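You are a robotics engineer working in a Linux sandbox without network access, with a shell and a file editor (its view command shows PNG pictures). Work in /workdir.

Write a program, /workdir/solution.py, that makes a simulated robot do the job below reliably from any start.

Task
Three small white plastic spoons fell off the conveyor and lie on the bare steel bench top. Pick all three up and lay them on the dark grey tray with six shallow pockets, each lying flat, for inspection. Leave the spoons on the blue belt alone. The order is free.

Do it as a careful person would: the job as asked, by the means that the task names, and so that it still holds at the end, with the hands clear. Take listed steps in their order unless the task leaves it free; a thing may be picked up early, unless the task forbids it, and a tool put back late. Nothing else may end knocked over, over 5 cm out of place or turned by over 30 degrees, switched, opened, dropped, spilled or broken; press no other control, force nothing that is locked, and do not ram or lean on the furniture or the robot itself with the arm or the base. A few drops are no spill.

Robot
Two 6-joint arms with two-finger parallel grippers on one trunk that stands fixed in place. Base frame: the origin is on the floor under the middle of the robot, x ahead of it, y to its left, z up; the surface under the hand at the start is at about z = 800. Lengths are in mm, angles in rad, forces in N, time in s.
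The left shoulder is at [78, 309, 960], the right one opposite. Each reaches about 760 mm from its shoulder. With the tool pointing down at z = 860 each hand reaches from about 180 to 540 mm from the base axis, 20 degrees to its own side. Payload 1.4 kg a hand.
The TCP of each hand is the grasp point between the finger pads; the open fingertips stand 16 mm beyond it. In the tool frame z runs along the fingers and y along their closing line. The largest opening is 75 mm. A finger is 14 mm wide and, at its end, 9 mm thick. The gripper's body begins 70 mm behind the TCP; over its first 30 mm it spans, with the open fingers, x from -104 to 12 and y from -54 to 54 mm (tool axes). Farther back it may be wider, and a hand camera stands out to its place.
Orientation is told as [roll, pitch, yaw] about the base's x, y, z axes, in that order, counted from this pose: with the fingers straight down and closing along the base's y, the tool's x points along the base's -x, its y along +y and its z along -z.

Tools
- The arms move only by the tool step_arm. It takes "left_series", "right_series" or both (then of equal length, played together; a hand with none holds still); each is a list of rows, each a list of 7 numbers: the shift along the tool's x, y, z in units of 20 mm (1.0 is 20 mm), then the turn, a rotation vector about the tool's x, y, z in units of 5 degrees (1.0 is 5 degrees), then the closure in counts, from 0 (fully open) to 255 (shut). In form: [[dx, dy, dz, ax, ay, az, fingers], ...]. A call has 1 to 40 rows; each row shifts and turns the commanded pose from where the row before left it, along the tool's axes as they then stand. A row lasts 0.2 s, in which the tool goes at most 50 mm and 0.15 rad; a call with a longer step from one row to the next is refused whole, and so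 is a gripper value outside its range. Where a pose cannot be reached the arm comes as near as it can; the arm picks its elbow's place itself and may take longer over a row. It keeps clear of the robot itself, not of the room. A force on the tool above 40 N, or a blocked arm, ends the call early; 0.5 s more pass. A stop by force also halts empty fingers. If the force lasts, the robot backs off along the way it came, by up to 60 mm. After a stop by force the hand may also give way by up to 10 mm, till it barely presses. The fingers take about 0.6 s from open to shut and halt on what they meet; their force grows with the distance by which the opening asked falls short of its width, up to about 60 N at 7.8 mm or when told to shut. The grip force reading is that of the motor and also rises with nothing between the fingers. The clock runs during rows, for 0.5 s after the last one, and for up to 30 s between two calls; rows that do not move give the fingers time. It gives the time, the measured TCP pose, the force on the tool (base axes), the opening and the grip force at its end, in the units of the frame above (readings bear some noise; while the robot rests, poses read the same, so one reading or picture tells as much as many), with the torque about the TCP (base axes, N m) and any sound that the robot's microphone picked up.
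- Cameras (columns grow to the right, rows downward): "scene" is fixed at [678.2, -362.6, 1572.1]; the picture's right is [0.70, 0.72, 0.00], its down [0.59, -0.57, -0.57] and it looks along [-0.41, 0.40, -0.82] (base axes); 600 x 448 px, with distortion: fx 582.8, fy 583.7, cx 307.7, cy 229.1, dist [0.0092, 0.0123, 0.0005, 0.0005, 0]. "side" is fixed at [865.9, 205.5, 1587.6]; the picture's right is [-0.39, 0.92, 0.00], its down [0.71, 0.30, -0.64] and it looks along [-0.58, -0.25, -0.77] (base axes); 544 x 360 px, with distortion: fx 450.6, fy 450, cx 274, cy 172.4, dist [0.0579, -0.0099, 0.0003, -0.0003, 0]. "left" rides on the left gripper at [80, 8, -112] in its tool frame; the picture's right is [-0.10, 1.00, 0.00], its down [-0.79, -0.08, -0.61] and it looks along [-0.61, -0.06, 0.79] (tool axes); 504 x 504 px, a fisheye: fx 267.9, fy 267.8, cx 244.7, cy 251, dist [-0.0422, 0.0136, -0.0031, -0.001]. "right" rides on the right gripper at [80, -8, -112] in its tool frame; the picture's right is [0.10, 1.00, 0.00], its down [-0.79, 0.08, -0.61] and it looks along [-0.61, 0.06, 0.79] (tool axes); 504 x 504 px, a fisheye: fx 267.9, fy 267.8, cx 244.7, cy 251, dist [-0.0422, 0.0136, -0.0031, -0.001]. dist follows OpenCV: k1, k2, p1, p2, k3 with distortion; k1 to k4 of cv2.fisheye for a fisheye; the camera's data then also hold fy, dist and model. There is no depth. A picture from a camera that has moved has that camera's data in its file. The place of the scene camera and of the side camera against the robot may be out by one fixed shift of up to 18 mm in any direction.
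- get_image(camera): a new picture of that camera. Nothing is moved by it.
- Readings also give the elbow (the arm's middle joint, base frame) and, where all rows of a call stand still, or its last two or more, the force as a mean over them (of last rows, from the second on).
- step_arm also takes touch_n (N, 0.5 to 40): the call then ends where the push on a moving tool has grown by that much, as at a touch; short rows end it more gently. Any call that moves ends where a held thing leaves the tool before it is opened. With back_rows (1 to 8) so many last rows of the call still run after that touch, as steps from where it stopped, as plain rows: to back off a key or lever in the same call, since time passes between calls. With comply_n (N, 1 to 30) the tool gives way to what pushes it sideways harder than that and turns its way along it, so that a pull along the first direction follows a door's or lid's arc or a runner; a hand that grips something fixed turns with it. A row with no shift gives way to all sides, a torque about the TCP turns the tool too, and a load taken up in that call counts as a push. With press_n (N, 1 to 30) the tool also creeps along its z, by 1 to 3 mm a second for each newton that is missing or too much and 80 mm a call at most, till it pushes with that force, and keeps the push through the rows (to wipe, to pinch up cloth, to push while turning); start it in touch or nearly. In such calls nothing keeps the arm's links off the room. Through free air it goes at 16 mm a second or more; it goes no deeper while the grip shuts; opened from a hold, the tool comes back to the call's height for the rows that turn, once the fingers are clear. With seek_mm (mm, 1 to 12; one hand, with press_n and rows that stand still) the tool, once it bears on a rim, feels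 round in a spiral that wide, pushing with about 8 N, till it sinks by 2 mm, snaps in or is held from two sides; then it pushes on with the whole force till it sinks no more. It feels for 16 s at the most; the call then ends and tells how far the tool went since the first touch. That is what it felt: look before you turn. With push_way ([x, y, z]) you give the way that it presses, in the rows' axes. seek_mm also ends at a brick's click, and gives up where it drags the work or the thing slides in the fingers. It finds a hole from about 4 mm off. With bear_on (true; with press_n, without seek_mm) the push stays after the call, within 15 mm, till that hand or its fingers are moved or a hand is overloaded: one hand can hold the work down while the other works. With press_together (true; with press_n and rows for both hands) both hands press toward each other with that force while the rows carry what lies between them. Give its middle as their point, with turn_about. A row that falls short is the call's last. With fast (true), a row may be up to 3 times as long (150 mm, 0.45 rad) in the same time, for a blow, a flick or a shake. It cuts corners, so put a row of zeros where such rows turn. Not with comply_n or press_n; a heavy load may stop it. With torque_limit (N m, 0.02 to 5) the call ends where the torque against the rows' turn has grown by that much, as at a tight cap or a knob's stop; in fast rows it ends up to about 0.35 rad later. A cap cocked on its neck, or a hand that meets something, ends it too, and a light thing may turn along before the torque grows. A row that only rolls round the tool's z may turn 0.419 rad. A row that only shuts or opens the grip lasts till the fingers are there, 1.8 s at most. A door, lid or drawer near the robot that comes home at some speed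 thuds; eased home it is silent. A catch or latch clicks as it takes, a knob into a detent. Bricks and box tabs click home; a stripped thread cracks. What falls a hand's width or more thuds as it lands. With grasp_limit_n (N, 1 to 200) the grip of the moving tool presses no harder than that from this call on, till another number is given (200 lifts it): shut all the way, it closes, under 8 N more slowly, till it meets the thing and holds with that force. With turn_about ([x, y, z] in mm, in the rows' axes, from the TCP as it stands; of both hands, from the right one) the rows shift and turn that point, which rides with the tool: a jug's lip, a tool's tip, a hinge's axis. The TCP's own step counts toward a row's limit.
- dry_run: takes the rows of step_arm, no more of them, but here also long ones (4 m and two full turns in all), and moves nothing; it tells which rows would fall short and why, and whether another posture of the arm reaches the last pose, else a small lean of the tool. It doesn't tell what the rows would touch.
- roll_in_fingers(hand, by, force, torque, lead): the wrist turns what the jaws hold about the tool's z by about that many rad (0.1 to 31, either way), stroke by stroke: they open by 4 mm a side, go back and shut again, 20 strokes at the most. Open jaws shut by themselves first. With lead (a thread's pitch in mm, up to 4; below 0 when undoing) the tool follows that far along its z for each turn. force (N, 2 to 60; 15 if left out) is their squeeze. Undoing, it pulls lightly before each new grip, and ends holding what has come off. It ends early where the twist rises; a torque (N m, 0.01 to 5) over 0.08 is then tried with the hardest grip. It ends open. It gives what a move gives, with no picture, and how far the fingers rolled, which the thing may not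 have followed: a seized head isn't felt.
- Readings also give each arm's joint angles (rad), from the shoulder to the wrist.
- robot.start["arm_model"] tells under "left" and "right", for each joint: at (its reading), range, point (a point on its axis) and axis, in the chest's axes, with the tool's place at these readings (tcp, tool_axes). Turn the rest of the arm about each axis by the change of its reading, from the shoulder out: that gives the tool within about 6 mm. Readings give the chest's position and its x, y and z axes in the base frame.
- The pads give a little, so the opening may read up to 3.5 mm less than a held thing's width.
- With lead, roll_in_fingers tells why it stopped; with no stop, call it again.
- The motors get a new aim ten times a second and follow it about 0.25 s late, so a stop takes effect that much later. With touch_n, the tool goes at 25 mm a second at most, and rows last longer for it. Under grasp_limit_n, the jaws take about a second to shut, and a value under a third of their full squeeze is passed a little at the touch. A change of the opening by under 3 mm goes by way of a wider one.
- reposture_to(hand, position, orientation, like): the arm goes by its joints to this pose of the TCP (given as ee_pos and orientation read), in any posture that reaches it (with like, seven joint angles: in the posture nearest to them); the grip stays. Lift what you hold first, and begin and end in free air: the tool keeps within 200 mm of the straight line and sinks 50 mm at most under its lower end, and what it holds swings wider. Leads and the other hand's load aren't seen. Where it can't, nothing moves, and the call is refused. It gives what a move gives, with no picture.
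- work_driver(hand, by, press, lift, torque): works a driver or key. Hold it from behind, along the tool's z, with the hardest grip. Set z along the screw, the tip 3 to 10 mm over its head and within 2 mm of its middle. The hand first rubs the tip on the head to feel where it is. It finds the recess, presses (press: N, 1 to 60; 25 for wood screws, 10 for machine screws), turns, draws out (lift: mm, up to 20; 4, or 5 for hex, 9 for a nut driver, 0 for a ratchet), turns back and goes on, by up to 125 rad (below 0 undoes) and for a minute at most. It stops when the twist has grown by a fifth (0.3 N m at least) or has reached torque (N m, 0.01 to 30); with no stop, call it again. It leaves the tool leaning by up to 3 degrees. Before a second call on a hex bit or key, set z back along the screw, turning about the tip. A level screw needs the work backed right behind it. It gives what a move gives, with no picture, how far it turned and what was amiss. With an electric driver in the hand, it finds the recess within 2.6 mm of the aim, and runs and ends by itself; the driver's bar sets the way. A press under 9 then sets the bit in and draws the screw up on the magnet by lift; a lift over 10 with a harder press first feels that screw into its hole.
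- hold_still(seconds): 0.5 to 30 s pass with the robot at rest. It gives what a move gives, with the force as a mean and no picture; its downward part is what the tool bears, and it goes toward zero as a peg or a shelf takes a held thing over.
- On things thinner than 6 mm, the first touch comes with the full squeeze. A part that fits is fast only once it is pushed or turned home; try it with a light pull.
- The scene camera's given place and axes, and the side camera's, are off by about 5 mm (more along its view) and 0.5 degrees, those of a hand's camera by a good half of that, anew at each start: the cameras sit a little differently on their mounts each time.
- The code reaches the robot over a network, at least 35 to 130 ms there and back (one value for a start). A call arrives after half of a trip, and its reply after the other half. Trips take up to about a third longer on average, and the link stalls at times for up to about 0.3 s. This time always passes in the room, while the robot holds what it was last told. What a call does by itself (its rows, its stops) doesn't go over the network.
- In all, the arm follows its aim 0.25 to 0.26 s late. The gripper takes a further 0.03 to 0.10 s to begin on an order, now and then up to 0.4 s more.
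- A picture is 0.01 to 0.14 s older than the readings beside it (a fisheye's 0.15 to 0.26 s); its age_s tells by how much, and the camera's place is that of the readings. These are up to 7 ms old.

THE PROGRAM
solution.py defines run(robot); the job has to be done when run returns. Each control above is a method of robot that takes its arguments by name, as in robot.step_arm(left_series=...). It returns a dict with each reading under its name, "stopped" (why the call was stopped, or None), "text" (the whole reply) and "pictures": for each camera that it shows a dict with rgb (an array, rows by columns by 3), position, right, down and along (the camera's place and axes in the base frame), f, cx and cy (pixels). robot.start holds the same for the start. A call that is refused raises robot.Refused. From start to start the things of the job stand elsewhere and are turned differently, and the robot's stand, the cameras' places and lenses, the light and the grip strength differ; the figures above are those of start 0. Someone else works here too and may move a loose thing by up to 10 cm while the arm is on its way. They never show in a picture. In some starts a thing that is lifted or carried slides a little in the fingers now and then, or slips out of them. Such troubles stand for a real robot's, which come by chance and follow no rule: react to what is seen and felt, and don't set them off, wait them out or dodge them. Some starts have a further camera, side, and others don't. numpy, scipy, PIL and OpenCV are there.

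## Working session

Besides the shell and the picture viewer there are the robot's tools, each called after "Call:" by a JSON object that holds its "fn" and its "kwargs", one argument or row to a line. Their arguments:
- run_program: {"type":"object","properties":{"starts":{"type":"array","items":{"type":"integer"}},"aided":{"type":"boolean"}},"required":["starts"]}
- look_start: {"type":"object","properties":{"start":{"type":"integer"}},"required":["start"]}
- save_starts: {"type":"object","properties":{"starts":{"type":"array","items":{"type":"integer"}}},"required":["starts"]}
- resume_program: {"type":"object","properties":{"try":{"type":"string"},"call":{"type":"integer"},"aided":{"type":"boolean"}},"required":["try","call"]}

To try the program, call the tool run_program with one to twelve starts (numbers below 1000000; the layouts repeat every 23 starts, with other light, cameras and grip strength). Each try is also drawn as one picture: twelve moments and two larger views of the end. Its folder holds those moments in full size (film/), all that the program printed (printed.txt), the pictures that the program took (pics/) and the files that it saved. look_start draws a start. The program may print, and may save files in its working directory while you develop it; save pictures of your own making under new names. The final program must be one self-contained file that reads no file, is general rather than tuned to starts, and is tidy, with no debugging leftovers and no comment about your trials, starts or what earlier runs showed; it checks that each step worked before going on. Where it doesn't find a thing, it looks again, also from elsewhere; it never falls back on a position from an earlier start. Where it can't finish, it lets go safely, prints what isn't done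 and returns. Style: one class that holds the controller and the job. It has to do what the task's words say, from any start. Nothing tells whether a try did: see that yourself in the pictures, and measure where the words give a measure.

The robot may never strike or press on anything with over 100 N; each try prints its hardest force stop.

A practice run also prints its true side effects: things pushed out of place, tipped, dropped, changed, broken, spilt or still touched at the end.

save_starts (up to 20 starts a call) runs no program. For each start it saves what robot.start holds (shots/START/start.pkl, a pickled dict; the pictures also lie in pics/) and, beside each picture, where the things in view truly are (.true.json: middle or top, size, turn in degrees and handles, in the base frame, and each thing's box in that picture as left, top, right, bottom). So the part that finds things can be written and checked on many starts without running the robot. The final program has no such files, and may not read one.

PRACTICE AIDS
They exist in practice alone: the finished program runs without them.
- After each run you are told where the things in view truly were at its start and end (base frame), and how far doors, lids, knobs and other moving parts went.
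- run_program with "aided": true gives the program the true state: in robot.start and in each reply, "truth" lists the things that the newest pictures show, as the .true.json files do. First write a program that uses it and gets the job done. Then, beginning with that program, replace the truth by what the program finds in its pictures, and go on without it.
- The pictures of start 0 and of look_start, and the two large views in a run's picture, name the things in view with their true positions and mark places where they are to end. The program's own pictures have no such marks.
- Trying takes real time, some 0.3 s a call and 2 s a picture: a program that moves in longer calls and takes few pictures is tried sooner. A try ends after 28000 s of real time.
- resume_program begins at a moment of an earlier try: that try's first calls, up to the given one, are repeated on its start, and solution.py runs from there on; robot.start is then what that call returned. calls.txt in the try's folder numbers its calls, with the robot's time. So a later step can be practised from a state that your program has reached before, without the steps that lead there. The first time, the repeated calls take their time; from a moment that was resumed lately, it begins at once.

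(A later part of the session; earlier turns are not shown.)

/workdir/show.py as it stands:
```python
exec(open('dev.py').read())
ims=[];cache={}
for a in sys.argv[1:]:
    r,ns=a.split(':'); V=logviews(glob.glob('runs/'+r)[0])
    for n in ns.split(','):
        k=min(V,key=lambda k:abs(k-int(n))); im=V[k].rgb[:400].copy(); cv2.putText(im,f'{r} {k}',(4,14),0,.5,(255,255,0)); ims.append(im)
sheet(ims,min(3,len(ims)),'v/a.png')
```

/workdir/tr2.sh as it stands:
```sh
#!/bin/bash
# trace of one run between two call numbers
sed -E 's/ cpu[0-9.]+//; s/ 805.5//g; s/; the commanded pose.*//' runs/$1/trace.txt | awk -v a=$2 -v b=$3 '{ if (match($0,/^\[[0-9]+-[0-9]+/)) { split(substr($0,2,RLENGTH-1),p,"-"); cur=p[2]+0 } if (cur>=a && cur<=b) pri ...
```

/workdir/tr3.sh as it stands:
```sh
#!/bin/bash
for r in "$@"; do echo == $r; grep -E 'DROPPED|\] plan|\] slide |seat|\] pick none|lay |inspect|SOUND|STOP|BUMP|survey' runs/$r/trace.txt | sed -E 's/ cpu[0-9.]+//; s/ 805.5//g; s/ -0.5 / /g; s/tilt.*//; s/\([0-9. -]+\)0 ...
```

Call:
{"fn": "run_program", "kwargs": {
  "starts": [221,223,227,207,209,215,208,229,225,228,213,220]
}}

```text
start 221: the program ran to its end; ended at 281 s after 173 calls; force stops 0; side effects: none; picture: runs/038_start221/film.png
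truly, at the start (base frame, mm): plastic spoon middle [341.0, 210.0, 803.0], turned -131.0 degrees; sample tray middle [381.0, -8.0, 805.0], turned -33.0 degrees; plastic spoon middle [528.0, -102.0, 803.0], turned 105.0 degrees; plastic spoon middle [387.0, -236.0, 803.0], turned 12.0 degrees; tare key middle [554.0, 457.0, 836.0], slid to -0.0 (shut 0.0, open 2.0); sample cup middle [567.0, 350.0, 828.0], turned -90.0 degrees; bench scale middle [622.0, 500.0, 821.0], turned -90.0 degrees; batch card middle [572.0, 675.0, 801.0], turned -86.0 degrees; catch tray middle [704.0, -121.0, 825.0], turned -90.0 degrees; tub lid middle [692.0, 355.0, 856.0], turned -90.0 degrees
truly, at the end (base frame, mm): plastic spoon middle [372.0, 44.0, 808.0], turned 147.0 degrees; sample tray middle [381.0, -8.0, 805.0], turned -33.0 degrees; plastic spoon middle [390.0, -58.0, 808.0], turned -35.0 degrees; plastic spoon middle [411.0, -29.0, 808.0], turned -34.0 degrees; sample cup middle [567.0, 350.0, 828.0], turned -90.0 degrees; tare key middle [554.0, 457.0, 836.0], slid to -0.0 (shut 0.0, open 2.0); scrap cup middle [625.0, -435.0, 828.0], turned -90.0 degrees; bench scale middle [622.0, 500.0, 821.0], turned -90.0 degrees; start button middle [622.0, -555.0, 874.0], slid to -0.0 (shut 0.0, open 4.0)
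truly, parts that move: tare key slides from 0 (shut) to 2 (open) mm: -0 at the start, -0 to -0 on the way, -0 at the end; start button slides from 0 (shut) to 4 (open) mm: -0 at the start, -0 to -0 on the way, -0 at the end; encoder arm turns from 0 (shut) to 100 (open) degrees: -0 at the start, -0 to -0 on the way, -0 at the end; measuring wheel turns from 0 (shut) to 360 (open) degrees: -0 at the start, -0 to -0 on the way, -0 at the end; speed dial turns from 0 (shut) to 120 (open) degrees: 0 at the start, 0 to 0 on the way, 0 at the end
Done: all three spoons lie flat in pockets of the tray.

start 223: the program ran to its end; ended at 278 s after 165 calls; force stops 0; side effects: none; picture: runs/038_start223/film.png
truly, at the start (base frame, mm): plastic spoon middle [527.0, 224.0, 803.0], turned 16.0 degrees; sample tray middle [503.0, -108.0, 805.0], turned 6.0 degrees; plastic spoon middle [431.0, -288.0, 803.0], turned -114.0 degrees; plastic spoon middle [338.0, -137.0, 803.0], turned 134.0 degrees; tare key middle [587.0, 407.0, 836.0], slid to -0.0 (shut 0.0, open 2.0); sample cup middle [600.0, 300.0, 828.0], turned -90.0 degrees; bench scale middle [655.0, 450.0, 821.0], turned -90.0 degrees; batch card middle [605.0, 625.0, 801.0], turned -86.0 degrees; scrap cup middle [625.0, -485.0, 828.0], turned -90.0 degrees; catch tray middle [704.0, -171.0, 825.0], turned -90.0 degrees
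truly, at the end (base frame, mm): plastic spoon middle [465.0, -73.0, 808.0], turned 5.0 degrees; sample tray middle [503.0, -108.0, 805.0], turned 6.0 degrees; plastic spoon middle [468.0, -110.0, 808.0], turned -175.0 degrees; plastic spoon middle [474.0, -151.0, 808.0], turned -174.0 degrees; tare key middle [587.0, 407.0, 836.0], slid to -0.0 (shut 0.0, open 2.0); sample cup middle [600.0, 300.0, 828.0], turned -90.0 degrees; scrap cup middle [625.0, -485.0, 828.0], turned -90.0 degrees
truly, parts that move: tare key slides from 0 (shut) to 2 (open) mm: -0 at the start, -0 to -0 on the way, -0 at the end; encoder arm turns from 0 (shut) to 100 (open) degrees: -0 at the start, -0 to -0 on the way, -0 at the end; measuring wheel turns from 0 (shut) to 360 (open) degrees: -0 at the start, -0 to -0 on the way, -0 at the end; start button slides from 0 (shut) to 4 (open) mm: -0 at the start, -0 to -0 on the way, -0 at the end; speed dial turns from 0 (shut) to 120 (open) degrees: 0 at the start, 0 to 0 on the way, 0 at the end; stop button slides from 0 (shut) to 4 (open) mm: -0 at the start, -0 to -0 on the way, -0 at the end
Done: all three spoons lie flat in pockets of the tray.

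start 227: the program ran to its end; ended at 397 s after 239 calls; force stops 0; side effects: none; picture: runs/038_start227/film.png
truly, at the start (base frame, mm): plastic spoon middle [573.0, 139.0, 803.0], turned -156.0 degrees; sample tray middle [386.0, 27.0, 805.0], turned 179.0 degrees; plastic spoon middle [486.0, -189.0, 803.0], turned -20.0 degrees; plastic spoon middle [364.0, -284.0, 803.0], turned 148.0 degrees; tare key middle [562.0, 439.0, 836.0], slid to -0.0 (shut 0.0, open 2.0); sample cup middle [575.0, 332.0, 828.0], turned -90.0 degrees; bench scale middle [630.0, 482.0, 821.0], turned -90.0 degrees; catch tray middle [654.0, -171.0, 825.0], turned -90.0 degrees; batch card middle [580.0, 657.0, 801.0], turned -86.0 degrees; measuring wheel middle [715.0, -6.0, 932.0], turned to -0.0 degrees (shut 0.0, open 360.0); scrap cup middle [575.0, -485.0, 828.0], turned -90.0 degrees
truly, at the end (base frame, mm): plastic spoon middle [422.0, 66.0, 808.0], turned 179.0 degrees; sample tray middle [386.0, 27.0, 805.0], turned 179.0 degrees; plastic spoon middle [422.0, -11.0, 808.0], turned 1.0 degrees; plastic spoon middle [350.0, -11.0, 808.0], turned 178.0 degrees; tare key middle [562.0, 439.0, 836.0], slid to -0.0 (shut 0.0, open 2.0); sample cup middle [575.0, 332.0, 828.0], turned -90.0 degrees; scrap cup middle [575.0, -485.0, 828.0], turned -90.0 degrees; start button middle [572.0, -605.0, 874.0], slid to -0.0 (shut 0.0, open 4.0); bench scale middle [630.0, 482.0, 821.0], turned -90.0 degrees
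truly, parts that move: tare key slides from 0 (shut) to 2 (open) mm: -0 at the start, -0 to -0 on the way, -0 at the end; measuring wheel turns from 0 (shut) to 360 (open) degrees: -0 at the start, -0 to -0 on the way, -0 at the end; start button slides from 0 (shut) to 4 (open) mm: -0 at the start, -0 to -0 on the way, -0 at the end; encoder arm turns from 0 (shut) to 100 (open) degrees: -0 at the start, -0 to -0 on the way, -0 at the end; speed dial turns from 0 (shut) to 120 (open) degrees: 0 at the start, 0 to 0 on the way, 0 at the end; stop button slides from 0 (shut) to 4 (open) mm: -0 at the start, -0 to -0 on the way, -0 at the end; pressure knob turns from 0 (shut) to 180 (open) degrees: 180 at the start, 180 to 180 on the way, 180 at the end
Done: all three spoons lie flat in pockets of the tray.

start 207: the program ran to its end; ended at 253 s after 150 calls; force stops 0; side effects: none; picture: runs/038_start207/film.png
truly, at the start (base frame, mm): plastic spoon middle [538.0, 152.0, 803.0], turned -21.0 degrees; sample tray middle [432.0, -23.0, 805.0], turned -85.0 degrees; plastic spoon middle [382.0, -265.0, 803.0], turned 163.0 degrees; plastic spoon middle [392.0, -158.0, 803.0], turned 15.0 degrees; tare key middle [533.0, 407.0, 836.0], slid to -0.0 (shut 0.0, open 2.0); sample cup middle [546.0, 300.0, 828.0], turned -90.0 degrees; bench scale middle [601.0, 450.0, 821.0], turned -90.0 degrees; batch card middle [551.0, 625.0, 801.0], turned -86.0 degrees; tub lid middle [671.0, 305.0, 856.0], turned -90.0 degrees; batch tub middle [671.0, 305.0, 829.0], turned -90.0 degrees
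truly, at the end (base frame, mm): plastic spoon middle [397.0, -62.0, 808.0], turned -83.0 degrees; sample tray middle [432.0, -23.0, 805.0], turned -85.0 degrees; plastic spoon middle [434.0, -58.0, 808.0], turned 94.0 degrees; plastic spoon middle [390.0, 11.0, 808.0], turned 94.0 degrees; tare key middle [533.0, 407.0, 836.0], slid to -0.0 (shut 0.0, open 2.0); sample cup middle [546.0, 300.0, 828.0], turned -90.0 degrees; bench scale middle [601.0, 450.0, 821.0], turned -90.0 degrees; scrap cup middle [625.0, -485.0, 828.0], turned -90.0 degrees
truly, parts that move: tare key slides from 0 (shut) to 2 (open) mm: -0 at the start, -0 to -0 on the way, -0 at the end; encoder arm turns from 0 (shut) to 100 (open) degrees: -0 at the start, -0 to -0 on the way, -0 at the end; measuring wheel turns from 0 (shut) to 360 (open) degrees: -0 at the start, -0 to -0 on the way, -0 at the end; start button slides from 0 (shut) to 4 (open) mm: -0 at the start, -0 to -0 on the way, -0 at the end
Done: all three spoons lie flat in pockets of the tray.

start 209: the program ran to its end; ended at 1193 s after 551 calls; force stops 0; side effects: none; picture: runs/038_start209/film.png
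truly, at the start (base frame, mm): plastic spoon middle [426.0, 174.0, 803.0], turned -16.0 degrees; sample tray middle [404.0, 67.0, 805.0], turned 170.0 degrees; plastic spoon middle [466.0, -157.0, 803.0], turned -73.0 degrees; plastic spoon middle [342.0, -206.0, 803.0], turned -46.0 degrees; tare key middle [522.0, 457.0, 836.0], slid to -0.0 (shut 0.0, open 2.0); sample cup middle [535.0, 350.0, 828.0], turned -90.0 degrees; bench scale middle [590.0, 500.0, 821.0], turned -90.0 degrees; batch card middle [540.0, 675.0, 801.0], turned -86.0 degrees; catch tray middle [604.0, -121.0, 825.0], turned -90.0 degrees; tub lid middle [660.0, 355.0, 856.0], turned -90.0 degrees; batch tub middle [660.0, 355.0, 829.0], turned -90.0 degrees; scrap cup middle [525.0, -435.0, 828.0], turned -90.0 degrees; measuring wheel middle [665.0, 44.0, 932.0], turned to -0.0 degrees (shut 0.0, open 360.0); plastic spoon middle [717.0, -109.0, 903.0], turned -125.0 degrees
truly, at the end (base frame, mm): plastic spoon middle [375.0, 110.0, 808.0], turned -10.0 degrees; sample tray middle [404.0, 67.0, 805.0], turned 170.0 degrees; plastic spoon middle [364.0, 35.0, 808.0], turned 171.0 degrees; plastic spoon middle [510.0, -200.0, 803.0], turned 52.0 degrees; sample cup middle [535.0, 350.0, 828.0], turned -90.0 degrees; tare key middle [522.0, 457.0, 836.0], slid to -0.0 (shut 0.0, open 2.0); scrap cup middle [525.0, -435.0, 828.0], turned -90.0 degrees; start button middle [522.0, -555.0, 874.0], slid to -0.0 (shut 0.0, open 4.0); bench scale middle [590.0, 500.0, 821.0], turned -90.0 degrees; stop button middle [522.0, -625.0, 874.0], slid to -0.0 (shut 0.0, open 4.0); tub lid middle [660.0, 355.0, 856.0], turned -90.0 degrees; speed dial middle [595.0, -555.0, 883.0], turned to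 0.0 degrees (shut 0.0, open 120.0); scorched spoon middle [614.0, -456.0, 807.0], turned 86.0 degrees
truly, parts that move: tare key slides from 0 (shut) to 2 (open) mm: -0 at the start, -0 to -0 on the way, -0 at the end; measuring wheel turns from 0 (shut) to 360 (open) degrees: -0 at the start, -0 to -0 on the way, -0 at the end; start button slides from 0 (shut) to 4 (open) mm: -0 at the start, -0 to -0 on the way, -0 at the end; stop button slides from 0 (shut) to 4 (open) mm: -0 at the start, -0 to -0 on the way, -0 at the end; speed dial turns from 0 (shut) to 120 (open) degrees: 0 at the start, 0 to 0 on the way, 0 at the end; encoder arm turns from 0 (shut) to 100 (open) degrees: -0 at the start, -0 to -0 on the way, -0 at the end; direction switch turns from 0 (shut) to 60 (open) degrees: 0 at the start, 0 to 0 on the way, 0 at the end; pressure knob turns from 0 (shut) to 180 (open) degrees: 180 at the start, 180 to 180 on the way, 180 at the end
Not done: 2 of 3 spoons lie on the tray, 2 of them flat in a pocket.

start 215: the program ran to its end; ended at 243 s after 146 calls; force stops 0; side effects: none; picture: runs/038_start215/film.png
truly, at the start (base frame, mm): plastic spoon middle [414.0, 90.0, 803.0], turned -123.0 degrees; sample tray middle [269.0, 64.0, 805.0], turned 77.0 degrees; plastic spoon middle [470.0, -67.0, 803.0], turned 92.0 degrees; plastic spoon middle [341.0, -268.0, 803.0], turned 109.0 degrees; tare key middle [484.0, 457.0, 836.0], slid to -0.0 (shut 0.0, open 2.0); sample cup middle [497.0, 350.0, 828.0], turned -90.0 degrees; catch tray middle [604.0, -121.0, 825.0], turned -90.0 degrees; scrap cup middle [525.0, -435.0, 828.0], turned -90.0 degrees; bench scale middle [552.0, 500.0, 821.0], turned -90.0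 degrees; batch card middle [502.0, 675.0, 801.0], turned -86.0 degrees; plastic spoon middle [717.0, -109.0, 903.0], turned -125.0 degrees; tub lid middle [622.0, 355.0, 856.0], turned -90.0 degrees; measuring wheel middle [665.0, 44.0, 932.0], turned to -0.0 degrees (shut 0.0, open 360.0); batch tub middle [622.0, 355.0, 829.0], turned -90.0 degrees; scorched spoon middle [614.0, -456.0, 807.0], turned 86.0 degrees; inspection dish middle [645.0, -425.0, 808.0], turned -90.0 degrees
truly, at the end (base frame, mm): plastic spoon middle [219.0, 38.0, 808.0], turned -102.0 degrees; sample tray middle [264.0, 65.0, 805.0], turned 78.0 degrees; plastic spoon middle [275.0, 103.0, 808.0], turned 78.0 degrees; plastic spoon middle [258.0, 31.0, 808.0], turned -99.0 degrees; sample cup middle [497.0, 350.0, 828.0], turned -90.0 degrees; tare key middle [484.0, 457.0, 836.0], slid to -0.0 (shut 0.0, open 2.0); scrap cup middle [525.0, -435.0, 828.0], turned -90.0 degrees; start button middle [522.0, -555.0, 874.0], slid to -0.0 (shut 0.0, open 4.0); bench scale middle [552.0, 500.0, 821.0], turned -90.0 degrees; tub lid middle [622.0, 355.0, 856.0], turned -90.0 degrees; batch tub middle [622.0, 355.0, 829.0], turned -90.0 degrees; stop button middle [522.0, -625.0, 874.0], slid to -0.0 (shut 0.0, open 4.0); speed dial middle [595.0, -555.0, 883.0], turned to 0.0 degrees (shut 0.0, open 120.0); scorched spoon middle [614.0, -456.0, 807.0], turned 86.0 degrees; inspection dish middle [645.0, -425.0, 808.0], turned -90.0 degrees
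truly, parts that move: tare key slides from 0 (shut) to 2 (open) mm: -0 at the start, -0 to -0 on the way, -0 at the end; measuring wheel turns from 0 (shut) to 360 (open) degrees: -0 at the start, -0 to -0 on the way, -0 at the end; start button slides from 0 (shut) to 4 (open) mm: -0 at the start, -0 to -0 on the way, -0 at the end; stop button slides from 0 (shut) to 4 (open) mm: -0 at the start, -0 to -0 on the way, -0 at the end; speed dial turns from 0 (shut) to 120 (open) degrees: 0 at the start, 0 to 0 on the way, 0 at the end; encoder arm turns from 0 (shut) to 100 (open) degrees: -0 at the start, -0 to -0 on the way, -0 at the end
Done: all three spoons lie flat in pockets of the tray.

start 208: the program ran to its end; ended at 511 s after 313 calls; force stops 0; side effects: none; picture: runs/038_start208/film.png
truly, at the start (base frame, mm): plastic spoon middle [303.0, 42.0, 803.0], turned -76.0 degrees; sample tray middle [457.0, 80.0, 805.0], turned 174.0 degrees; plastic spoon middle [402.0, -186.0, 803.0], turned 151.0 degrees; plastic spoon middle [294.0, -184.0, 803.0], turned 162.0 degrees; sample cup middle [560.0, 300.0, 828.0], turned -90.0 degrees; tare key middle [547.0, 407.0, 836.0], slid to -0.0 (shut 0.0, open 2.0); catch tray middle [654.0, -171.0, 825.0], turned -90.0 degrees; measuring wheel middle [715.0, -6.0, 932.0], turned to -0.0 degrees (shut 0.0, open 360.0); tub lid middle [685.0, 305.0, 856.0], turned -90.0 degrees; encoder arm middle [731.0, 31.0, 929.0], turned to -0.0 degrees (shut 0.0, open 100.0); batch tub middle [685.0, 305.0, 829.0], turned -90.0 degrees
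truly, at the end (base frame, mm): plastic spoon middle [426.0, 122.0, 808.0], turned -5.0 degrees; sample tray middle [457.0, 80.0, 805.0], turned 174.0 degrees; plastic spoon middle [419.0, 45.0, 808.0], turned 177.0 degrees; plastic spoon middle [420.0, 84.0, 808.0], turned -7.0 degrees; tare key middle [547.0, 407.0, 836.0], slid to -0.0 (shut 0.0, open 2.0); sample cup middle [560.0, 300.0, 828.0], turned -90.0 degrees; scrap cup middle [575.0, -485.0, 828.0], turned -90.0 degrees; bench scale middle [615.0, 450.0, 821.0], turned -90.0 degrees; start button middle [572.0, -605.0, 874.0], slid to -0.0 (shut 0.0, open 4.0); tub lid middle [685.0, 305.0, 856.0], turned -90.0 degrees
truly, parts that move: tare key slides from 0 (shut) to 2 (open) mm: -0 at the start, -0 to -0 on the way, -0 at the end; measuring wheel turns from 0 (shut) to 360 (open) degrees: -0 at the start, -0 to -0 on the way, -0 at the end; encoder arm turns from 0 (shut) to 100 (open) degrees: -0 at the start, -0 to -0 on the way, -0 at the end; start button slides from 0 (shut) to 4 (open) mm: -0 at the start, -0 to -0 on the way, -0 at the end
Done: all three spoons lie flat in pockets of the tray.

start 229: the program ran to its end; ended at 291 s after 170 calls; force stops 0; side effects: none; picture: runs/038_start229/film.png
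truly, at the start (base frame, mm): plastic spoon middle [466.0, 128.0, 803.0], turned -168.0 degrees; sample tray middle [295.0, 11.0, 805.0], turned 141.0 degrees; plastic spoon middle [399.0, -224.0, 803.0], turned -157.0 degrees; plastic spoon middle [325.0, -260.0, 803.0], turned 146.0 degrees; tare key middle [452.0, 457.0, 836.0], slid to -0.0 (shut 0.0, open 2.0); sample cup middle [465.0, 350.0, 828.0], turned -90.0 degrees; bench scale middle [520.0, 500.0, 821.0], turned -90.0 degrees; tub lid middle [590.0, 355.0, 856.0], turned -90.0 degrees; batch tub middle [590.0, 355.0, 829.0], turned -90.0 degrees; batch card middle [470.0, 675.0, 801.0], turned -86.0 degrees; catch tray middle [604.0, -121.0, 825.0], turned -90.0 degrees; scrap cup middle [525.0, -435.0, 828.0], turned -90.0 degrees; measuring wheel middle [665.0, 44.0, 932.0], turned to -0.0 degrees (shut 0.0, open 360.0); pre-inked stamp middle [580.0, 700.0, 838.0], turned -90.0 degrees; plastic spoon middle [717.0, -109.0, 903.0], turned -125.0 degrees; marker pen middle [630.0, 620.0, 809.0], turned -10.0 degrees
truly, at the end (base frame, mm): plastic spoon middle [349.0, 17.0, 808.0], turned 142.0 degrees; sample tray middle [295.0, 11.0, 805.0], turned 141.0 degrees; plastic spoon middle [243.0, 5.0, 808.0], turned -35.0 degrees; plastic spoon middle [299.0, -42.0, 808.0], turned 136.0 degrees; sample cup middle [465.0, 350.0, 828.0], turned -90.0 degrees; tare key middle [452.0, 457.0, 836.0], slid to -0.0 (shut 0.0, open 2.0); scrap cup middle [525.0, -435.0, 828.0], turned -90.0 degrees; tub lid middle [590.0, 355.0, 856.0], turned -90.0 degrees; bench scale middle [520.0, 500.0, 821.0], turned -90.0 degrees; start button middle [522.0, -555.0, 874.0], slid to -0.0 (shut 0.0, open 4.0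); batch tub middle [590.0, 355.0, 829.0], turned -90.0 degrees; stop button middle [522.0, -625.0, 874.0], slid to -0.0 (shut 0.0, open 4.0); speed dial middle [595.0, -555.0, 883.0], turned to 0.0 degrees (shut 0.0, open 120.0); scorched spoon middle [614.0, -456.0, 807.0], turned 86.0 degrees; inspection dish middle [645.0, -425.0, 808.0], turned -90.0 degrees; catch tray middle [604.0, -121.0, 825.0], turned -90.0 degrees
truly, parts that move: tare key slides from 0 (shut) to 2 (open) mm: -0 at the start, -0 to -0 on the way, -0 at the end; measuring wheel turns from 0 (shut) to 360 (open) degrees: -0 at the start, -0 to -0 on the way, -0 at the end; start button slides from 0 (shut) to 4 (open) mm: -0 at the start, -0 to -0 on the way, -0 at the end; stop button slides from 0 (shut) to 4 (open) mm: -0 at the start, -0 to -0 on the way, -0 at the end; speed dial turns from 0 (shut) to 120 (open) degrees: 0 at the start, 0 to 0 on the way, 0 at the end; encoder arm turns from 0 (shut) to 100 (open) degrees: -0 at the start, -0 to -0 on the way, -0 at the end
Done: all three spoons lie flat in pockets of the tray.

start 225: the program ran to its end; ended at 359 s after 249 calls; force stops 0; side effects: none; picture: runs/038_start225/film.png
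truly, at the start (base frame, mm): plastic spoon middle [403.0, 229.0, 803.0], turned -117.0 degrees; sample tray middle [387.0, -1.0, 805.0], turned -10.0 degrees; plastic spoon middle [497.0, -137.0, 803.0], turned -25.0 degrees; plastic spoon middle [360.0, -236.0, 803.0], turned -114.0 degrees; tare key middle [562.0, 434.0, 836.0], slid to -0.0 (shut 0.0, open 2.0); catch tray middle [654.0, -171.0, 825.0], turned -90.0 degrees; scrap cup middle [575.0, -485.0, 828.0], turned -90.0 degrees; sample cup middle [575.0, 327.0, 828.0], turned -90.0 degrees; bench scale middle [630.0, 477.0, 821.0], turned -90.0 degrees; plastic spoon middle [767.0, -159.0, 903.0], turned -125.0 degrees; measuring wheel middle [715.0, -6.0, 932.0], turned to -0.0 degrees (shut 0.0, open 360.0); batch card middle [580.0, 652.0, 801.0], turned -86.0 degrees; start button middle [572.0, -605.0, 874.0], slid to -0.0 (shut 0.0, open 4.0); scorched spoon middle [664.0, -506.0, 807.0], turned 86.0 degrees; inspection dish middle [695.0, -475.0, 808.0], turned -90.0 degrees
truly, at the end (base frame, mm): plastic spoon middle [358.0, 41.0, 808.0], turned 170.0 degrees; sample tray middle [387.0, -1.0, 805.0], turned -10.0 degrees; plastic spoon middle [425.0, -7.0, 808.0], turned -8.0 degrees; plastic spoon middle [416.0, -44.0, 808.0], turned 171.0 degrees; tare key middle [562.0, 434.0, 836.0], slid to -0.0 (shut 0.0, open 2.0); sample cup middle [575.0, 327.0, 828.0], turned -90.0 degrees; scrap cup middle [575.0, -485.0, 828.0], turned -90.0 degrees; start button middle [572.0, -605.0, 874.0], slid to -0.0 (shut 0.0, open 4.0); bench scale middle [630.0, 477.0, 821.0], turned -90.0 degrees
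truly, parts that move: tare key slides from 0 (shut) to 2 (open) mm: -0 at the start, -0 to -0 on the way, -0 at the end; measuring wheel turns from 0 (shut) to 360 (open) degrees: -0 at the start, -0 to -0 on the way, -0 at the end; start button slides from 0 (shut) to 4 (open) mm: -0 at the start, -0 to -0 on the way, -0 at the end; encoder arm turns from 0 (shut) to 100 (open) degrees: -0 at the start, -0 to -0 on the way, -0 at the end
Done: all three spoons lie flat in pockets of the tray.

start 228: the program ran to its end; ended at 306 s after 185 calls; force stops 0; side effects: none; picture: runs/038_start228/film.png
truly, at the start (base frame, mm): plastic spoon middle [361.0, 173.0, 803.0], turned -115.0 degrees; sample tray middle [348.0, -52.0, 805.0], turned -92.0 degrees; plastic spoon middle [487.0, -250.0, 803.0], turned 5.0 degrees; plastic spoon middle [381.0, -271.0, 803.0], turned 16.0 degrees; catch tray middle [654.0, -171.0, 825.0], turned -90.0 degrees; scrap cup middle [575.0, -485.0, 828.0], turned -90.0 degrees; sample cup middle [525.0, 300.0, 828.0], turned -90.0 degrees; measuring wheel middle [715.0, -6.0, 932.0], turned to -0.0 degrees (shut 0.0, open 360.0); start button middle [572.0, -605.0, 874.0], slid to -0.0 (shut 0.0, open 4.0)
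truly, at the end (base frame, mm): plastic spoon middle [349.0, -16.0, 808.0], turned -92.0 degrees; sample tray middle [348.0, -52.0, 805.0], turned -92.0 degrees; plastic spoon middle [311.0, -15.0, 808.0], turned 88.0 degrees; plastic spoon middle [388.0, -17.0, 808.0], turned 89.0 degrees; tare key middle [512.0, 407.0, 836.0], slid to -0.0 (shut 0.0, open 2.0); sample cup middle [525.0, 300.0, 828.0], turned -90.0 degrees; bench scale middle [580.0, 450.0, 821.0], turned -90.0 degrees; tub lid middle [650.0, 305.0, 856.0], turned -90.0 degrees; batch tub middle [650.0, 305.0, 829.0], turned -90.0 degrees; start button middle [572.0, -605.0, 874.0], slid to -0.0 (shut 0.0, open 4.0); batch card middle [530.0, 625.0, 801.0], turned -86.0 degrees
truly, parts that move: measuring wheel turns from 0 (shut) to 360 (open) degrees: -0 at the start, -0 to -0 on the way, -0 at the end; start button slides from 0 (shut) to 4 (open) mm: -0 at the start, -0 to -0 on the way, -0 at the end; tare key slides from 0 (shut) to 2 (open) mm: -0 at the start, -0 to -0 on the way, -0 at the end; encoder arm turns from 0 (shut) to 100 (open) degrees: -0 at the start, -0 to -0 on the way, -0 at the end; speed dial turns from 0 (shut) to 120 (open) degrees: 0 at the start, 0 to 0 on the way, 0 at the end
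Done: all three spoons lie flat in pockets of the tray.

start 213: the program ran to its end; ended at 257 s after 157 calls; force stops 0; side effects: none; picture: runs/038_start213/film.png
truly, at the start (base frame, mm): plastic spoon middle [382.0, 164.0, 803.0], turned -175.0 degrees; sample tray middle [305.0, 14.0, 805.0], turned 89.0 degrees; plastic spoon middle [493.0, -77.0, 803.0], turned -93.0 degrees; plastic spoon middle [421.0, -160.0, 803.0], turned 141.0 degrees; sample cup middle [549.0, 350.0, 828.0], turned -90.0 degrees; catch tray middle [654.0, -121.0, 825.0], turned -90.0 degrees; measuring wheel middle [715.0, 44.0, 932.0], turned to -0.0 degrees (shut 0.0, open 360.0); encoder arm middle [731.0, 81.0, 929.0], turned to -0.0 degrees (shut 0.0, open 100.0); tare key middle [536.0, 457.0, 836.0], slid to -0.0 (shut 0.0, open 2.0); scrap cup middle [575.0, -435.0, 828.0], turned -90.0 degrees; tub lid middle [674.0, 355.0, 856.0], turned -90.0 degrees
truly, at the end (base frame, mm): plastic spoon middle [265.0, -23.0, 808.0], turned 88.0 degrees; sample tray middle [305.0, 14.0, 805.0], turned 89.0 degrees; plastic spoon middle [268.0, 54.0, 808.0], turned -91.0 degrees; plastic spoon middle [305.0, 50.0, 808.0], turned -91.0 degrees; sample cup middle [549.0, 350.0, 828.0], turned -90.0 degrees; tare key middle [536.0, 457.0, 836.0], slid to -0.0 (shut 0.0, open 2.0); scrap cup middle [575.0, -435.0, 828.0], turned -90.0 degrees; start button middle [572.0, -555.0, 874.0], slid to -0.0 (shut 0.0, open 4.0); bench scale middle [604.0, 500.0, 821.0], turned -90.0 degrees
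truly, parts that move: measuring wheel turns from 0 (shut) to 360 (open) degrees: -0 at the start, -0 to -0 on the way, -0 at the end; encoder arm turns from 0 (shut) to 100 (open) degrees: -0 at the start, -0 to -0 on the way, -0 at the end; tare key slides from 0 (shut) to 2 (open) mm: -0 at the start, -0 to -0 on the way, -0 at the end; start button slides from 0 (shut) to 4 (open) mm: -0 at the start, -0 to -0 on the way, -0 at the end; speed dial turns from 0 (shut) to 120 (open) degrees: 0 at the start, 0 to 0 on the way, 0 at the end; stop button slides from 0 (shut) to 4 (open) mm: -0 at the start, -0 to -0 on the way, -0 at the end
Done: all three spoons lie flat in pockets of the tray.

start 220: the program ran to its end; ended at 620 s after 350 calls; force stops 0; side effects: none; picture: runs/038_start220/film.png
truly, at the start (base frame, mm): plastic spoon middle [317.0, 291.0, 803.0], turned -99.0 degrees; sample tray middle [342.0, 67.0, 805.0], turned 157.0 degrees; plastic spoon middle [340.0, -209.0, 803.0], turned 59.0 degrees; plastic spoon middle [285.0, -120.0, 803.0], turned -132.0 degrees; sample cup middle [521.0, 400.0, 828.0], turned -90.0 degrees; catch tray middle [654.0, -71.0, 825.0], turned -90.0 degrees; scrap cup middle [575.0, -385.0, 828.0], turned -90.0 degrees; measuring wheel middle [715.0, 94.0, 932.0], turned to -0.0 degrees (shut 0.0, open 360.0); encoder arm middle [731.0, 132.0, 929.0], turned to -0.0 degrees (shut 0.0, open 100.0); tare key middle [508.0, 507.0, 836.0], slid to -0.0 (shut 0.0, open 2.0); tub lid middle [646.0, 405.0, 856.0], turned -90.0 degrees
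truly, at the end (base frame, mm): plastic spoon middle [388.0, 89.0, 808.0], turned 155.0 degrees; sample tray middle [342.0, 67.0, 805.0], turned 157.0 degrees; plastic spoon middle [360.0, 18.0, 808.0], turned -23.0 degrees; plastic spoon middle [293.0, 44.0, 808.0], turned 154.0 degrees; sample cup middle [521.0, 400.0, 828.0], turned -90.0 degrees; tare key middle [508.0, 507.0, 836.0], slid to -0.0 (shut 0.0, open 2.0); scrap cup middle [575.0, -385.0, 828.0], turned -90.0 degrees; start button middle [572.0, -505.0, 874.0], slid to -0.0 (shut 0.0, open 4.0); tub lid middle [646.0, 405.0, 856.0], turned -90.0 degrees; stop button middle [572.0, -575.0, 874.0], slid to -0.0 (shut 0.0, open 4.0); bench scale middle [576.0, 550.0, 821.0], turned -90.0 degrees; batch tub middle [646.0, 405.0, 829.0], turned -90.0 degrees; speed dial middle [645.0, -505.0, 883.0], turned to 0.0 degrees (shut 0.0, open 120.0)
truly, parts that move: measuring wheel turns from 0 (shut) to 360 (open) degrees: -0 at the start, -0 to -0 on the way, -0 at the end; encoder arm turns from 0 (shut) to 100 (open) degrees: -0 at the start, -0 to -0 on the way, -0 at the end; tare key slides from 0 (shut) to 2 (open) mm: -0 at the start, -0 to -0 on the way, -0 at the end; start button slides from 0 (shut) to 4 (open) mm: -0 at the start, -0 to -0 on the way, -0 at the end; stop button slides from 0 (shut) to 4 (open) mm: -0 at the start, -0 to -0 on the way, -0 at the end; speed dial turns from 0 (shut) to 120 (open) degrees: 0 at the start, 0 to 0 on the way, 0 at the end
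Done: all three spoons lie flat in pockets of the tray.
```

```bash
cd /workdir && W=170 ./tr3.sh 038_start209 | head -70; grep slide_grip runs/038_start209/trace.txt | cut -c1-100; W=140 ./tr3.sh 038_start220 038_start208 | grep -v 'lay True'
```

```text
== 038_start209
[0-41] survey [ 568. -116.] [[498.0, -429.0, 42.0], [499.0, 340.0, 42.0]] (445 174 -16)0.69/0 (363 -208 -46)0.78/0 (486 -159 -72)0.83/0 
[41-44]  laid  | (445 174 -16)0.69/0 (363 -208 -46)0.78/0 (486 -159 -72)0.83/0 
[44-44] plan right (486 -159 -72) turned 180 lean 7 cost 3.00
[61-71] lay True
[71-75]  laid [5] | (445 174 -16)0.69/0 (363 -208 -46)0.78/0 
[75-75] plan right (363 -208 -46) turned -0 lean 25 cost 1.63
   STOP 96 stopped in row 6 (right hand): the held thing left the tool
[94-99] lay False
[105-108]  laid [5] | (445 174 -16)0.69/0 (404 -100 -70)0.41/0F
[108-108] plan left (445 174 -16) turned -0 lean 0 cost 0.16
[127-150] lay True
[150-154]  laid [3] [5] | (404 -100 -70)0.41/0F
[162-199] survey [ 568. -116.] [[493.0, -417.0, 42.0], [496.0, 337.0, 42.0]] (405 -104 -70)0.56/1F 
[199-203]  laid [5] [3] | (405 -104 -70)0.56/1F 
[203-203] plan right (405 -104 -70) turned 180 lean 20 cost 1.72 STUB
   STOP 228 stopped in row 3 (right hand): the held thing left the tool
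[227-230] lay False
[236-239]  laid [5] [3] | (414 -120 -60)0.65/0F
[239-239] plan right (414 -120 -60) turned 180 lean 20 cost 1.83 STUB
[239-265] pick none
[270-270] plan right (415 -115 806 -59) turned 180 lean 20 cost 1.83 STUB
[270-273] pick none
[282-326] survey [ 568. -120.] [[506.0, 353.0, 42.0]] (301 -180 -10)0.54/0F 
[326-329]  laid [5] [3] | (301 -180 -10)0.54/0F 
[329-329] plan none
[332-361] slide right (302 -178 -8) -> (375 -181 -10)
[361-366]  laid [5] [3] | (302 -178 -8)0.56/1F 
[370-370] plan right (376 -176 -9) turned -0 lean 25 cost 3.47 STUB
   STOP 391 stopped in row 2 (right hand): the held thing left the tool
[370-393] pick none
[397-397] plan right (379 -172 804 -5) turned -0 lean 25 cost 3.46 STUB
[397-400] pick none
[405-405] plan none
[408-408] slide right (533 -196 52) -> (433 -196 52)
[408-412]  laid [5] [3] | (533 -196 52)0.56/1F
[415-415] plan none
[419-419] slide right (533 -196 55) -> (433 -196 55)
[419-422]  laid [5] [3] | (533 -196 55)0.58/2F 
[427-427] plan none
[430-430] slide right (533 -196 54) -> (433 -196 54)
[430-433]  laid [5] [3] | (533 -196 54)0.56/3F 
[437-437] plan none
[441-441] slide right (533 -196 54) -> (433 -196 54)
[441-444]  laid [5] [3] | (533 -196 54)0.58/4F 
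[448-448] plan none
[451-451] slide right (533 -196 54) -> (433 -196 54)
[451-454]  laid [5] [3] | (533 -196 54)0.58/5F 
[457-457] plan none
[461-461] slide right (533 -196 55) -> (433 -196 55)
[461-464]  laid [5] [3] | (533 -196 55)0.56/6F 
[469-469] plan none
[472-472] slide right (533 -196 55) -> (433 -196 55)
[472-475]  laid [5] [3] | (533 -196 55)0.58/7F 
[478-478] plan none
[482-482] slide right (533 -196 54) -> (433 -196 54)
[482-485]  laid [5] [3] | (533 -196 54)0.57/8F 
[488-488] plan none
[492-492] slide right (533 -196 55) -> (433 -196 55)
[492-496]  laid [5] [3] | (533 -196 55)0.54/9F 
[513-543] survey [ 560. -116.] [[506.0, 337.0, 42.0]] (529 -194 55)0.58/9F 
[543-546]  laid [5] [3] | (529 -194 55)0.58/9F 
[332-332 t583 cpu1.5] slide_grip right heading 20 lean 0 clear 109
[408-408 t731 cpu0.8] slide_grip none
[419-419 t769 cpu0.5] slide_grip none
[430-430 t804 cpu0.8] slide_grip none
[441-441 t844 cpu0.5] slide_grip none
[451-451 t873 cpu0.9] slide_grip none
[461-461 t911 cpu0.9] slide_grip none
[472-472 t950 cpu0.9] slide_grip none
[482-482 t989 cpu0.9] slide_grip none
[492-492 t1025 cpu0.4] slide_grip none
== 038_start220
[0-40] survey [584. -60.] [[516.0, -368.0, 42.0], [455.0, 394.0, 42.0]] (295 295 -99)0.64/0 (269 -120 -131)0.71/0 (331 -201 60)0.61/0
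[40-43]  laid  | (295 295 -99)0.64/0 (269 -120 -131)0.71/0 (331 -201 60)0.61/0
[43-43] plan left (295 295 -99) turned 180 lean 0 cost 0.27
   STOP 64 stopped in row 13 (left hand): the held thing left the tool
[62-67] lay False
[73-76]  laid  | (269 -120 -131)0.71/0 (331 -201 60)0.61/0 (347 196 -151)0.58/0F
[76-76] plan right (331 -201 60) turned -0 lean 0 cost 0.24
[112-116]  laid [2] | (269 -120 -131)0.71/0 (347 196 -151)0.58/0F
[116-116] plan right (269 -120 -131) turned 180 lean 0 cost 0.39
   STOP 136 stopped in row 9 (right hand): the held thing left the tool
[134-139] lay False
[145-148]  laid [2] | (347 196 -151)0.58/0F (267 8 166)0.42/0F
[148-148] plan left (347 196 -151) turned 180 lean 0 cost 0.10 STUB
[179-183]  laid [2] [0] | (267 8 166)0.42/0F
[186-186] plan none
[189-209] slide right (266 10 165) -> (266 -13 163)
[209-214]  laid [2] [0] | (266 10 165)0.55/2F 
[217-217] plan none
[220-225] slide right (267 -15 164) -> (354 -65 164)
[225-229]  laid [2] [0] | 
[232-232] plan none
[235-239] slide right (267 -14 164) -> (353 -64 164)
[239-243]  laid [2] [0] | 
[249-249] plan none
[252-256] slide right (268 -15 164) -> (354 -65 164)
[256-260]  laid [2] [0] | 
[267-267] plan none
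[270-273] slide right (266 -14 165) -> (352 -64 165)
[273-277]  laid [2] [0] | 
[280-280] plan none
[283-301] slide right (267 -14 165) -> (352 -64 166)
[301-306]  laid [2] [0] | (267 -14 165)0.52/1F
[309-309] plan right (351 -64 164) turned 180 lean 0 cost 0.48 STUB
[345-349]  laid [5]F [2] [0] | 
== 038_start208
[0-42] survey [ 600. -172.] [[525.0, -474.0, 42.0], [505.0, 285.0, 42.0]] (303 39 -76)0.76/0 (289 -181 161)0.65/0 (398 -182 152)0.75/0 
[42-45]  laid  | (303 39 -76)0.76/0 (289 -181 161)0.65/0 (398 -182 152)0.75/0 
[45-45] plan right (398 -182 152) turned 180 lean 20 cost 1.45
[75-79]  laid [5] | (303 39 -76)0.76/0 (289 -181 161)0.65/0 
[79-79] plan right (289 -181 161) turned 180 lean 30 cost 2.10
   STOP 99 stopped in row 3 (right hand): the held thing left the tool
[98-101] lay False
[108-111]  laid [5] | (303 39 -76)0.76/0 (323 -221 17)0.61/0F
[111-111] plan left (303 39 -76) turned -0 lean 0 cost 0.20
[141-145]  laid [3] [5] | (323 -221 17)0.61/0F 
[145-145] plan none
[149-169] slide right (323 -221 18) -> (373 -220 17)
[169-175]  laid [5] [3] | (323 -221 18)0.58/1F 
[179-179] plan right (355 -221 16) turned -0 lean 30 cost 3.99 STUB
   STOP 202 stopped in row 3 (right hand): the held thing left the tool
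[201-204] lay False
[210-213]  laid [5] [3] | (376 -216 16)0.59/0F
[213-213] plan right (376 -216 16) turned -0 lean 30 cost 3.99 STUB
   STOP 233 stopped in row 1 (right hand): the held thing left the tool
[213-235] pick none
[239-239] plan right (393 -206 24) turned -0 lean 30 cost 3.99 STUB
   STOP 263 stopped in row 4 (right hand): the held thing left the tool
[260-265] lay False
[271-274]  laid [5] [3] | (529 -169 6)0.71/0
[274-274] plan right (529 -169 6) turned -0 lean 30 cost 3.75
[307-312]  laid [5] [4] [3] | 
```

```bash
cd /workdir && cat > t69.py <<'EOF'
import glob,re,sys
for f in sorted(glob.glob('runs/'+(sys.argv[1] if len(sys.argv)>1 else '*')+'/trace.txt')):
    L=open(f).read().split('\n')
    for i,l in enumerate(L):
        if '] plan' in l and 'STUB' in l:
            out=[];w=None;h=None
            for m in L[i+1:]:
                if '] plan' in m or 'inspect_tray' in m: break
                if 'STOP' in m: out.append('STOP%s'%m.split()[1])
                k=re.search(r'set_fingers \w+ 0 -> ([\d.]+)',m)
                if k: w=k.group(1)
                k=re.search(r'touch_down h ([-\d.]+) (\[.*?\])',m)
                if k and w is None: h=k.group(1)+k.group(2)
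                if '] pick' in m: out.append(m.split('] ',1)[1][:28]+'@'+m[1:].split(' ')[0].split('-')[1])
                if '] lay' in m: out.append(m.split('] ',1)[1])
            k=re.search(r'plan (\w)\w+ (\(.*?\)) turned (\S+) lean (\d+)',l)
            if w or out[0][:4]=='STOP': print(f[5:-10],k.group(1),'T',k.group(3),'L',k.group(4),'w',w,'h',h,*out)
EOF
python t69.py | sort -k6,6n -k4,4n | cut -c1-150
```

```text
024_start114 l T 0 L 0 w 13.2 h 0.5[ 0.  -0.5 -0.8] pick [-22.6   0.    8. ]@335 lay True
035_start11 r T -0 L 0 w 13.2 h 2.2[-0.2  0.2 -2.2] pick [-20.8  -0.    9.6]@356 lay True
021_start13 r T 180 L 0 w 12.7 h -0.6[ 0.2 -0.8  0.5] pick [20.9 -0.   8.5]@147 lay True
021_start3 l T 180 L 0 w 9.1 h 0.2[ 0.3 -0.7 -0.2] pick [22.2  0.   8.4]@392 lay True
021_start3 r T 180 L 0 w 11.7 h 3.3[-0.4 -0.7 -3.4] pick [26.   0.   6.7]@449 lay True
022_start51 l T 180 L 0 w 10.4 h 2.6[ 0.2  0.1 -2.7] pick [23.4 -0.   9.6]@177 STOP178 lay False
022_start51 l T 180 L 0 w 11.5 h 1.8[-0.1 -0.5 -1.8] pick [22.7 -0.   9.3]@146 STOP147 lay False
022_start51 l T 180 L 0 w 13.3 h 2.0[-0.8  0.6 -2.1] pick [24.2 -0.   9.6]@210 lay True
024_start59 l T 180 L 0 w 13.1 h -0.4[-1.2  0.6  0.2] pick [25.4 -0.   6.9]@180 lay True
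024_start64 l T 180 L 0 w 12.6 h 1.9[-0.3  0.5 -1.9] pick [25.7 -0.   7.5]@212 lay True
033_start0 r T 180 L 0 w 12.9 h 1.9[ 0.2  0.7 -2. ] pick [23.6  0.   8.8]@112 lay True
033_start3 l T 180 L 0 w 12.8 h 0.4[ 0.4 -0.1 -0.6] pick [22.4  0.   8.5]@333 lay True
034_start10 l T 180 L 0 w 12.6 h 3.6[ 0.1  0.2 -3.7] pick [24.2 -0.  10.1]@193 lay True
034_start7 r T 180 L 0 w 12.8 h 0.9[ 0.1  0.3 -1. ] pick [22.9  0.   9.2]@174
038_start220 l T 180 L 0 w 10.9 h 0.3[ 0.2 -0.3 -0.8] pick [22.2 -0.   7.4]@168 lay True
038_start220 r T 180 L 0 w 12.4 h -0.3[-0.3  0.1  0. ] pick [22.5  0.   8.1]@329 lay True
033_start2 r T 180 L 7 w 12.3 h -0.3[ 1.1 -0.3  0.1] pick [22.2  0.   8. ]@321 lay True
034_start7 l T 180 L 7 w 12.3 h 0.6[-1.2 -0.6 -0.5] pick [25.5  0.   5.9]@295 lay True
036_start9 r T 180 L 20 w 10.1 h -0.6[-1.2  0.2 -0.8] pick [31.7  0.  -2.5]@329 lay True
038_start209 r T 180 L 20 w 0.1 h 0.7[ 0.7 -0.1 -0.9] pick none@265
038_start209 r T 180 L 20 w 11.7 h 1.8[-2.6  0.7 -1.6] pick [24.3  0.   1.6]@227 STOP228 lay False
038_start209 r T -0 L 25 w 0.0 h -0.6[ 0.5 -0.1  0.4] STOP391 pick none@393
024_start108 r T -0 L 30 w 0.1 h 1.0[ 0.6 -1.2 -0.9] STOP297 pick none@299
024_start108 r T 0 L 30 w 0.0 h -0.1[-0.5 -1.4 -1. ] pick none@402
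024_start108 r T 0 L 30 w 0.0 h 0.8[-0.4 -0.4 -1. ] STOP245 pick none@247
024_start108 r T 0 L 30 w 0.2 h 1.0[-1.3 -1.2 -1.7] pick none@345
038_start208 r T -0 L 30 w 0.2 h 0.1[ 0.5  0.1 -0.2] STOP233 pick none@235
038_start208 r T -0 L 30 w 10.9 h 0.5[-1.3  0.7 -1.3] pick [19.6  0.  -4.8]@260 STOP263 lay False
038_start208 r T -0 L 30 w 13.9 h -0.2[-0.4 -0.7 -0.4] pick [20.9  0.  -4.7]@201 STOP202 lay False
021_start13 r T 180 L 30 w 11.4 h -0.8[-0.1 -0.4  0.6] pick [21.4  0.  -1.8]@232 STOP233 lay False
033_start3 r T 180 L 30 w 9.3 h 2.6[-0.4 -0.4 -3.1] pick [27.4  0.  -7.1]@293 lay True
```

```bash
cd /workdir && X=xxx W=200 ./tr2.sh 038_start220 217 243 | grep -v measure; python show.py 038_start220:220,225,239,273 038_start209:227,390
```

```text
[217-217 t361] note_spoons (421.3 81.5 69)0.36/0F (265.2 -14.4 166)0.63/0F
[217-217 t361] plan none
[220-220 t368] note_spoons (421.3 81.5 69)0.36/0F (267.9 -15.4 164)0.64/1F
[220-220 t368] slide_grip right heading 44 lean 0 clear 162
[220-221 t374] set_fingers right 40.0 -> 39.4 f 0.1 at (288.2 20.1 907.2 54)
[225-225 t378] note_spoons (421.3 81.5 69)0.36/0F
[220-225 t378] slide right (267.9 -15.4 164) -> (354.5 -65.4 164)
[225-229 t383] inspect_tray True laid [2] [0] | (421.3 81.5 69)0.36/0F
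[232-232 t389] note_spoons (421.3 81.5 69)0.36/0F (266.7 -15.0 163)0.42/0F
[232-232 t389] plan none
[235-235 t398] note_spoons (421.3 81.5 69)0.36/0F (267.0 -14.6 164)0.63/1F
[235-235 t398] slide_grip right heading 44 lean 0 clear 163
[239-239 t406] note_spoons (421.3 81.5 69)0.36/0F
[235-239 t406] slide right (267.0 -14.6 164) -> (353.6 -64.6 164)
[239-243 t412] inspect_tray True laid [2] [0] | (421.3 81.5 69)0.36/0F
```

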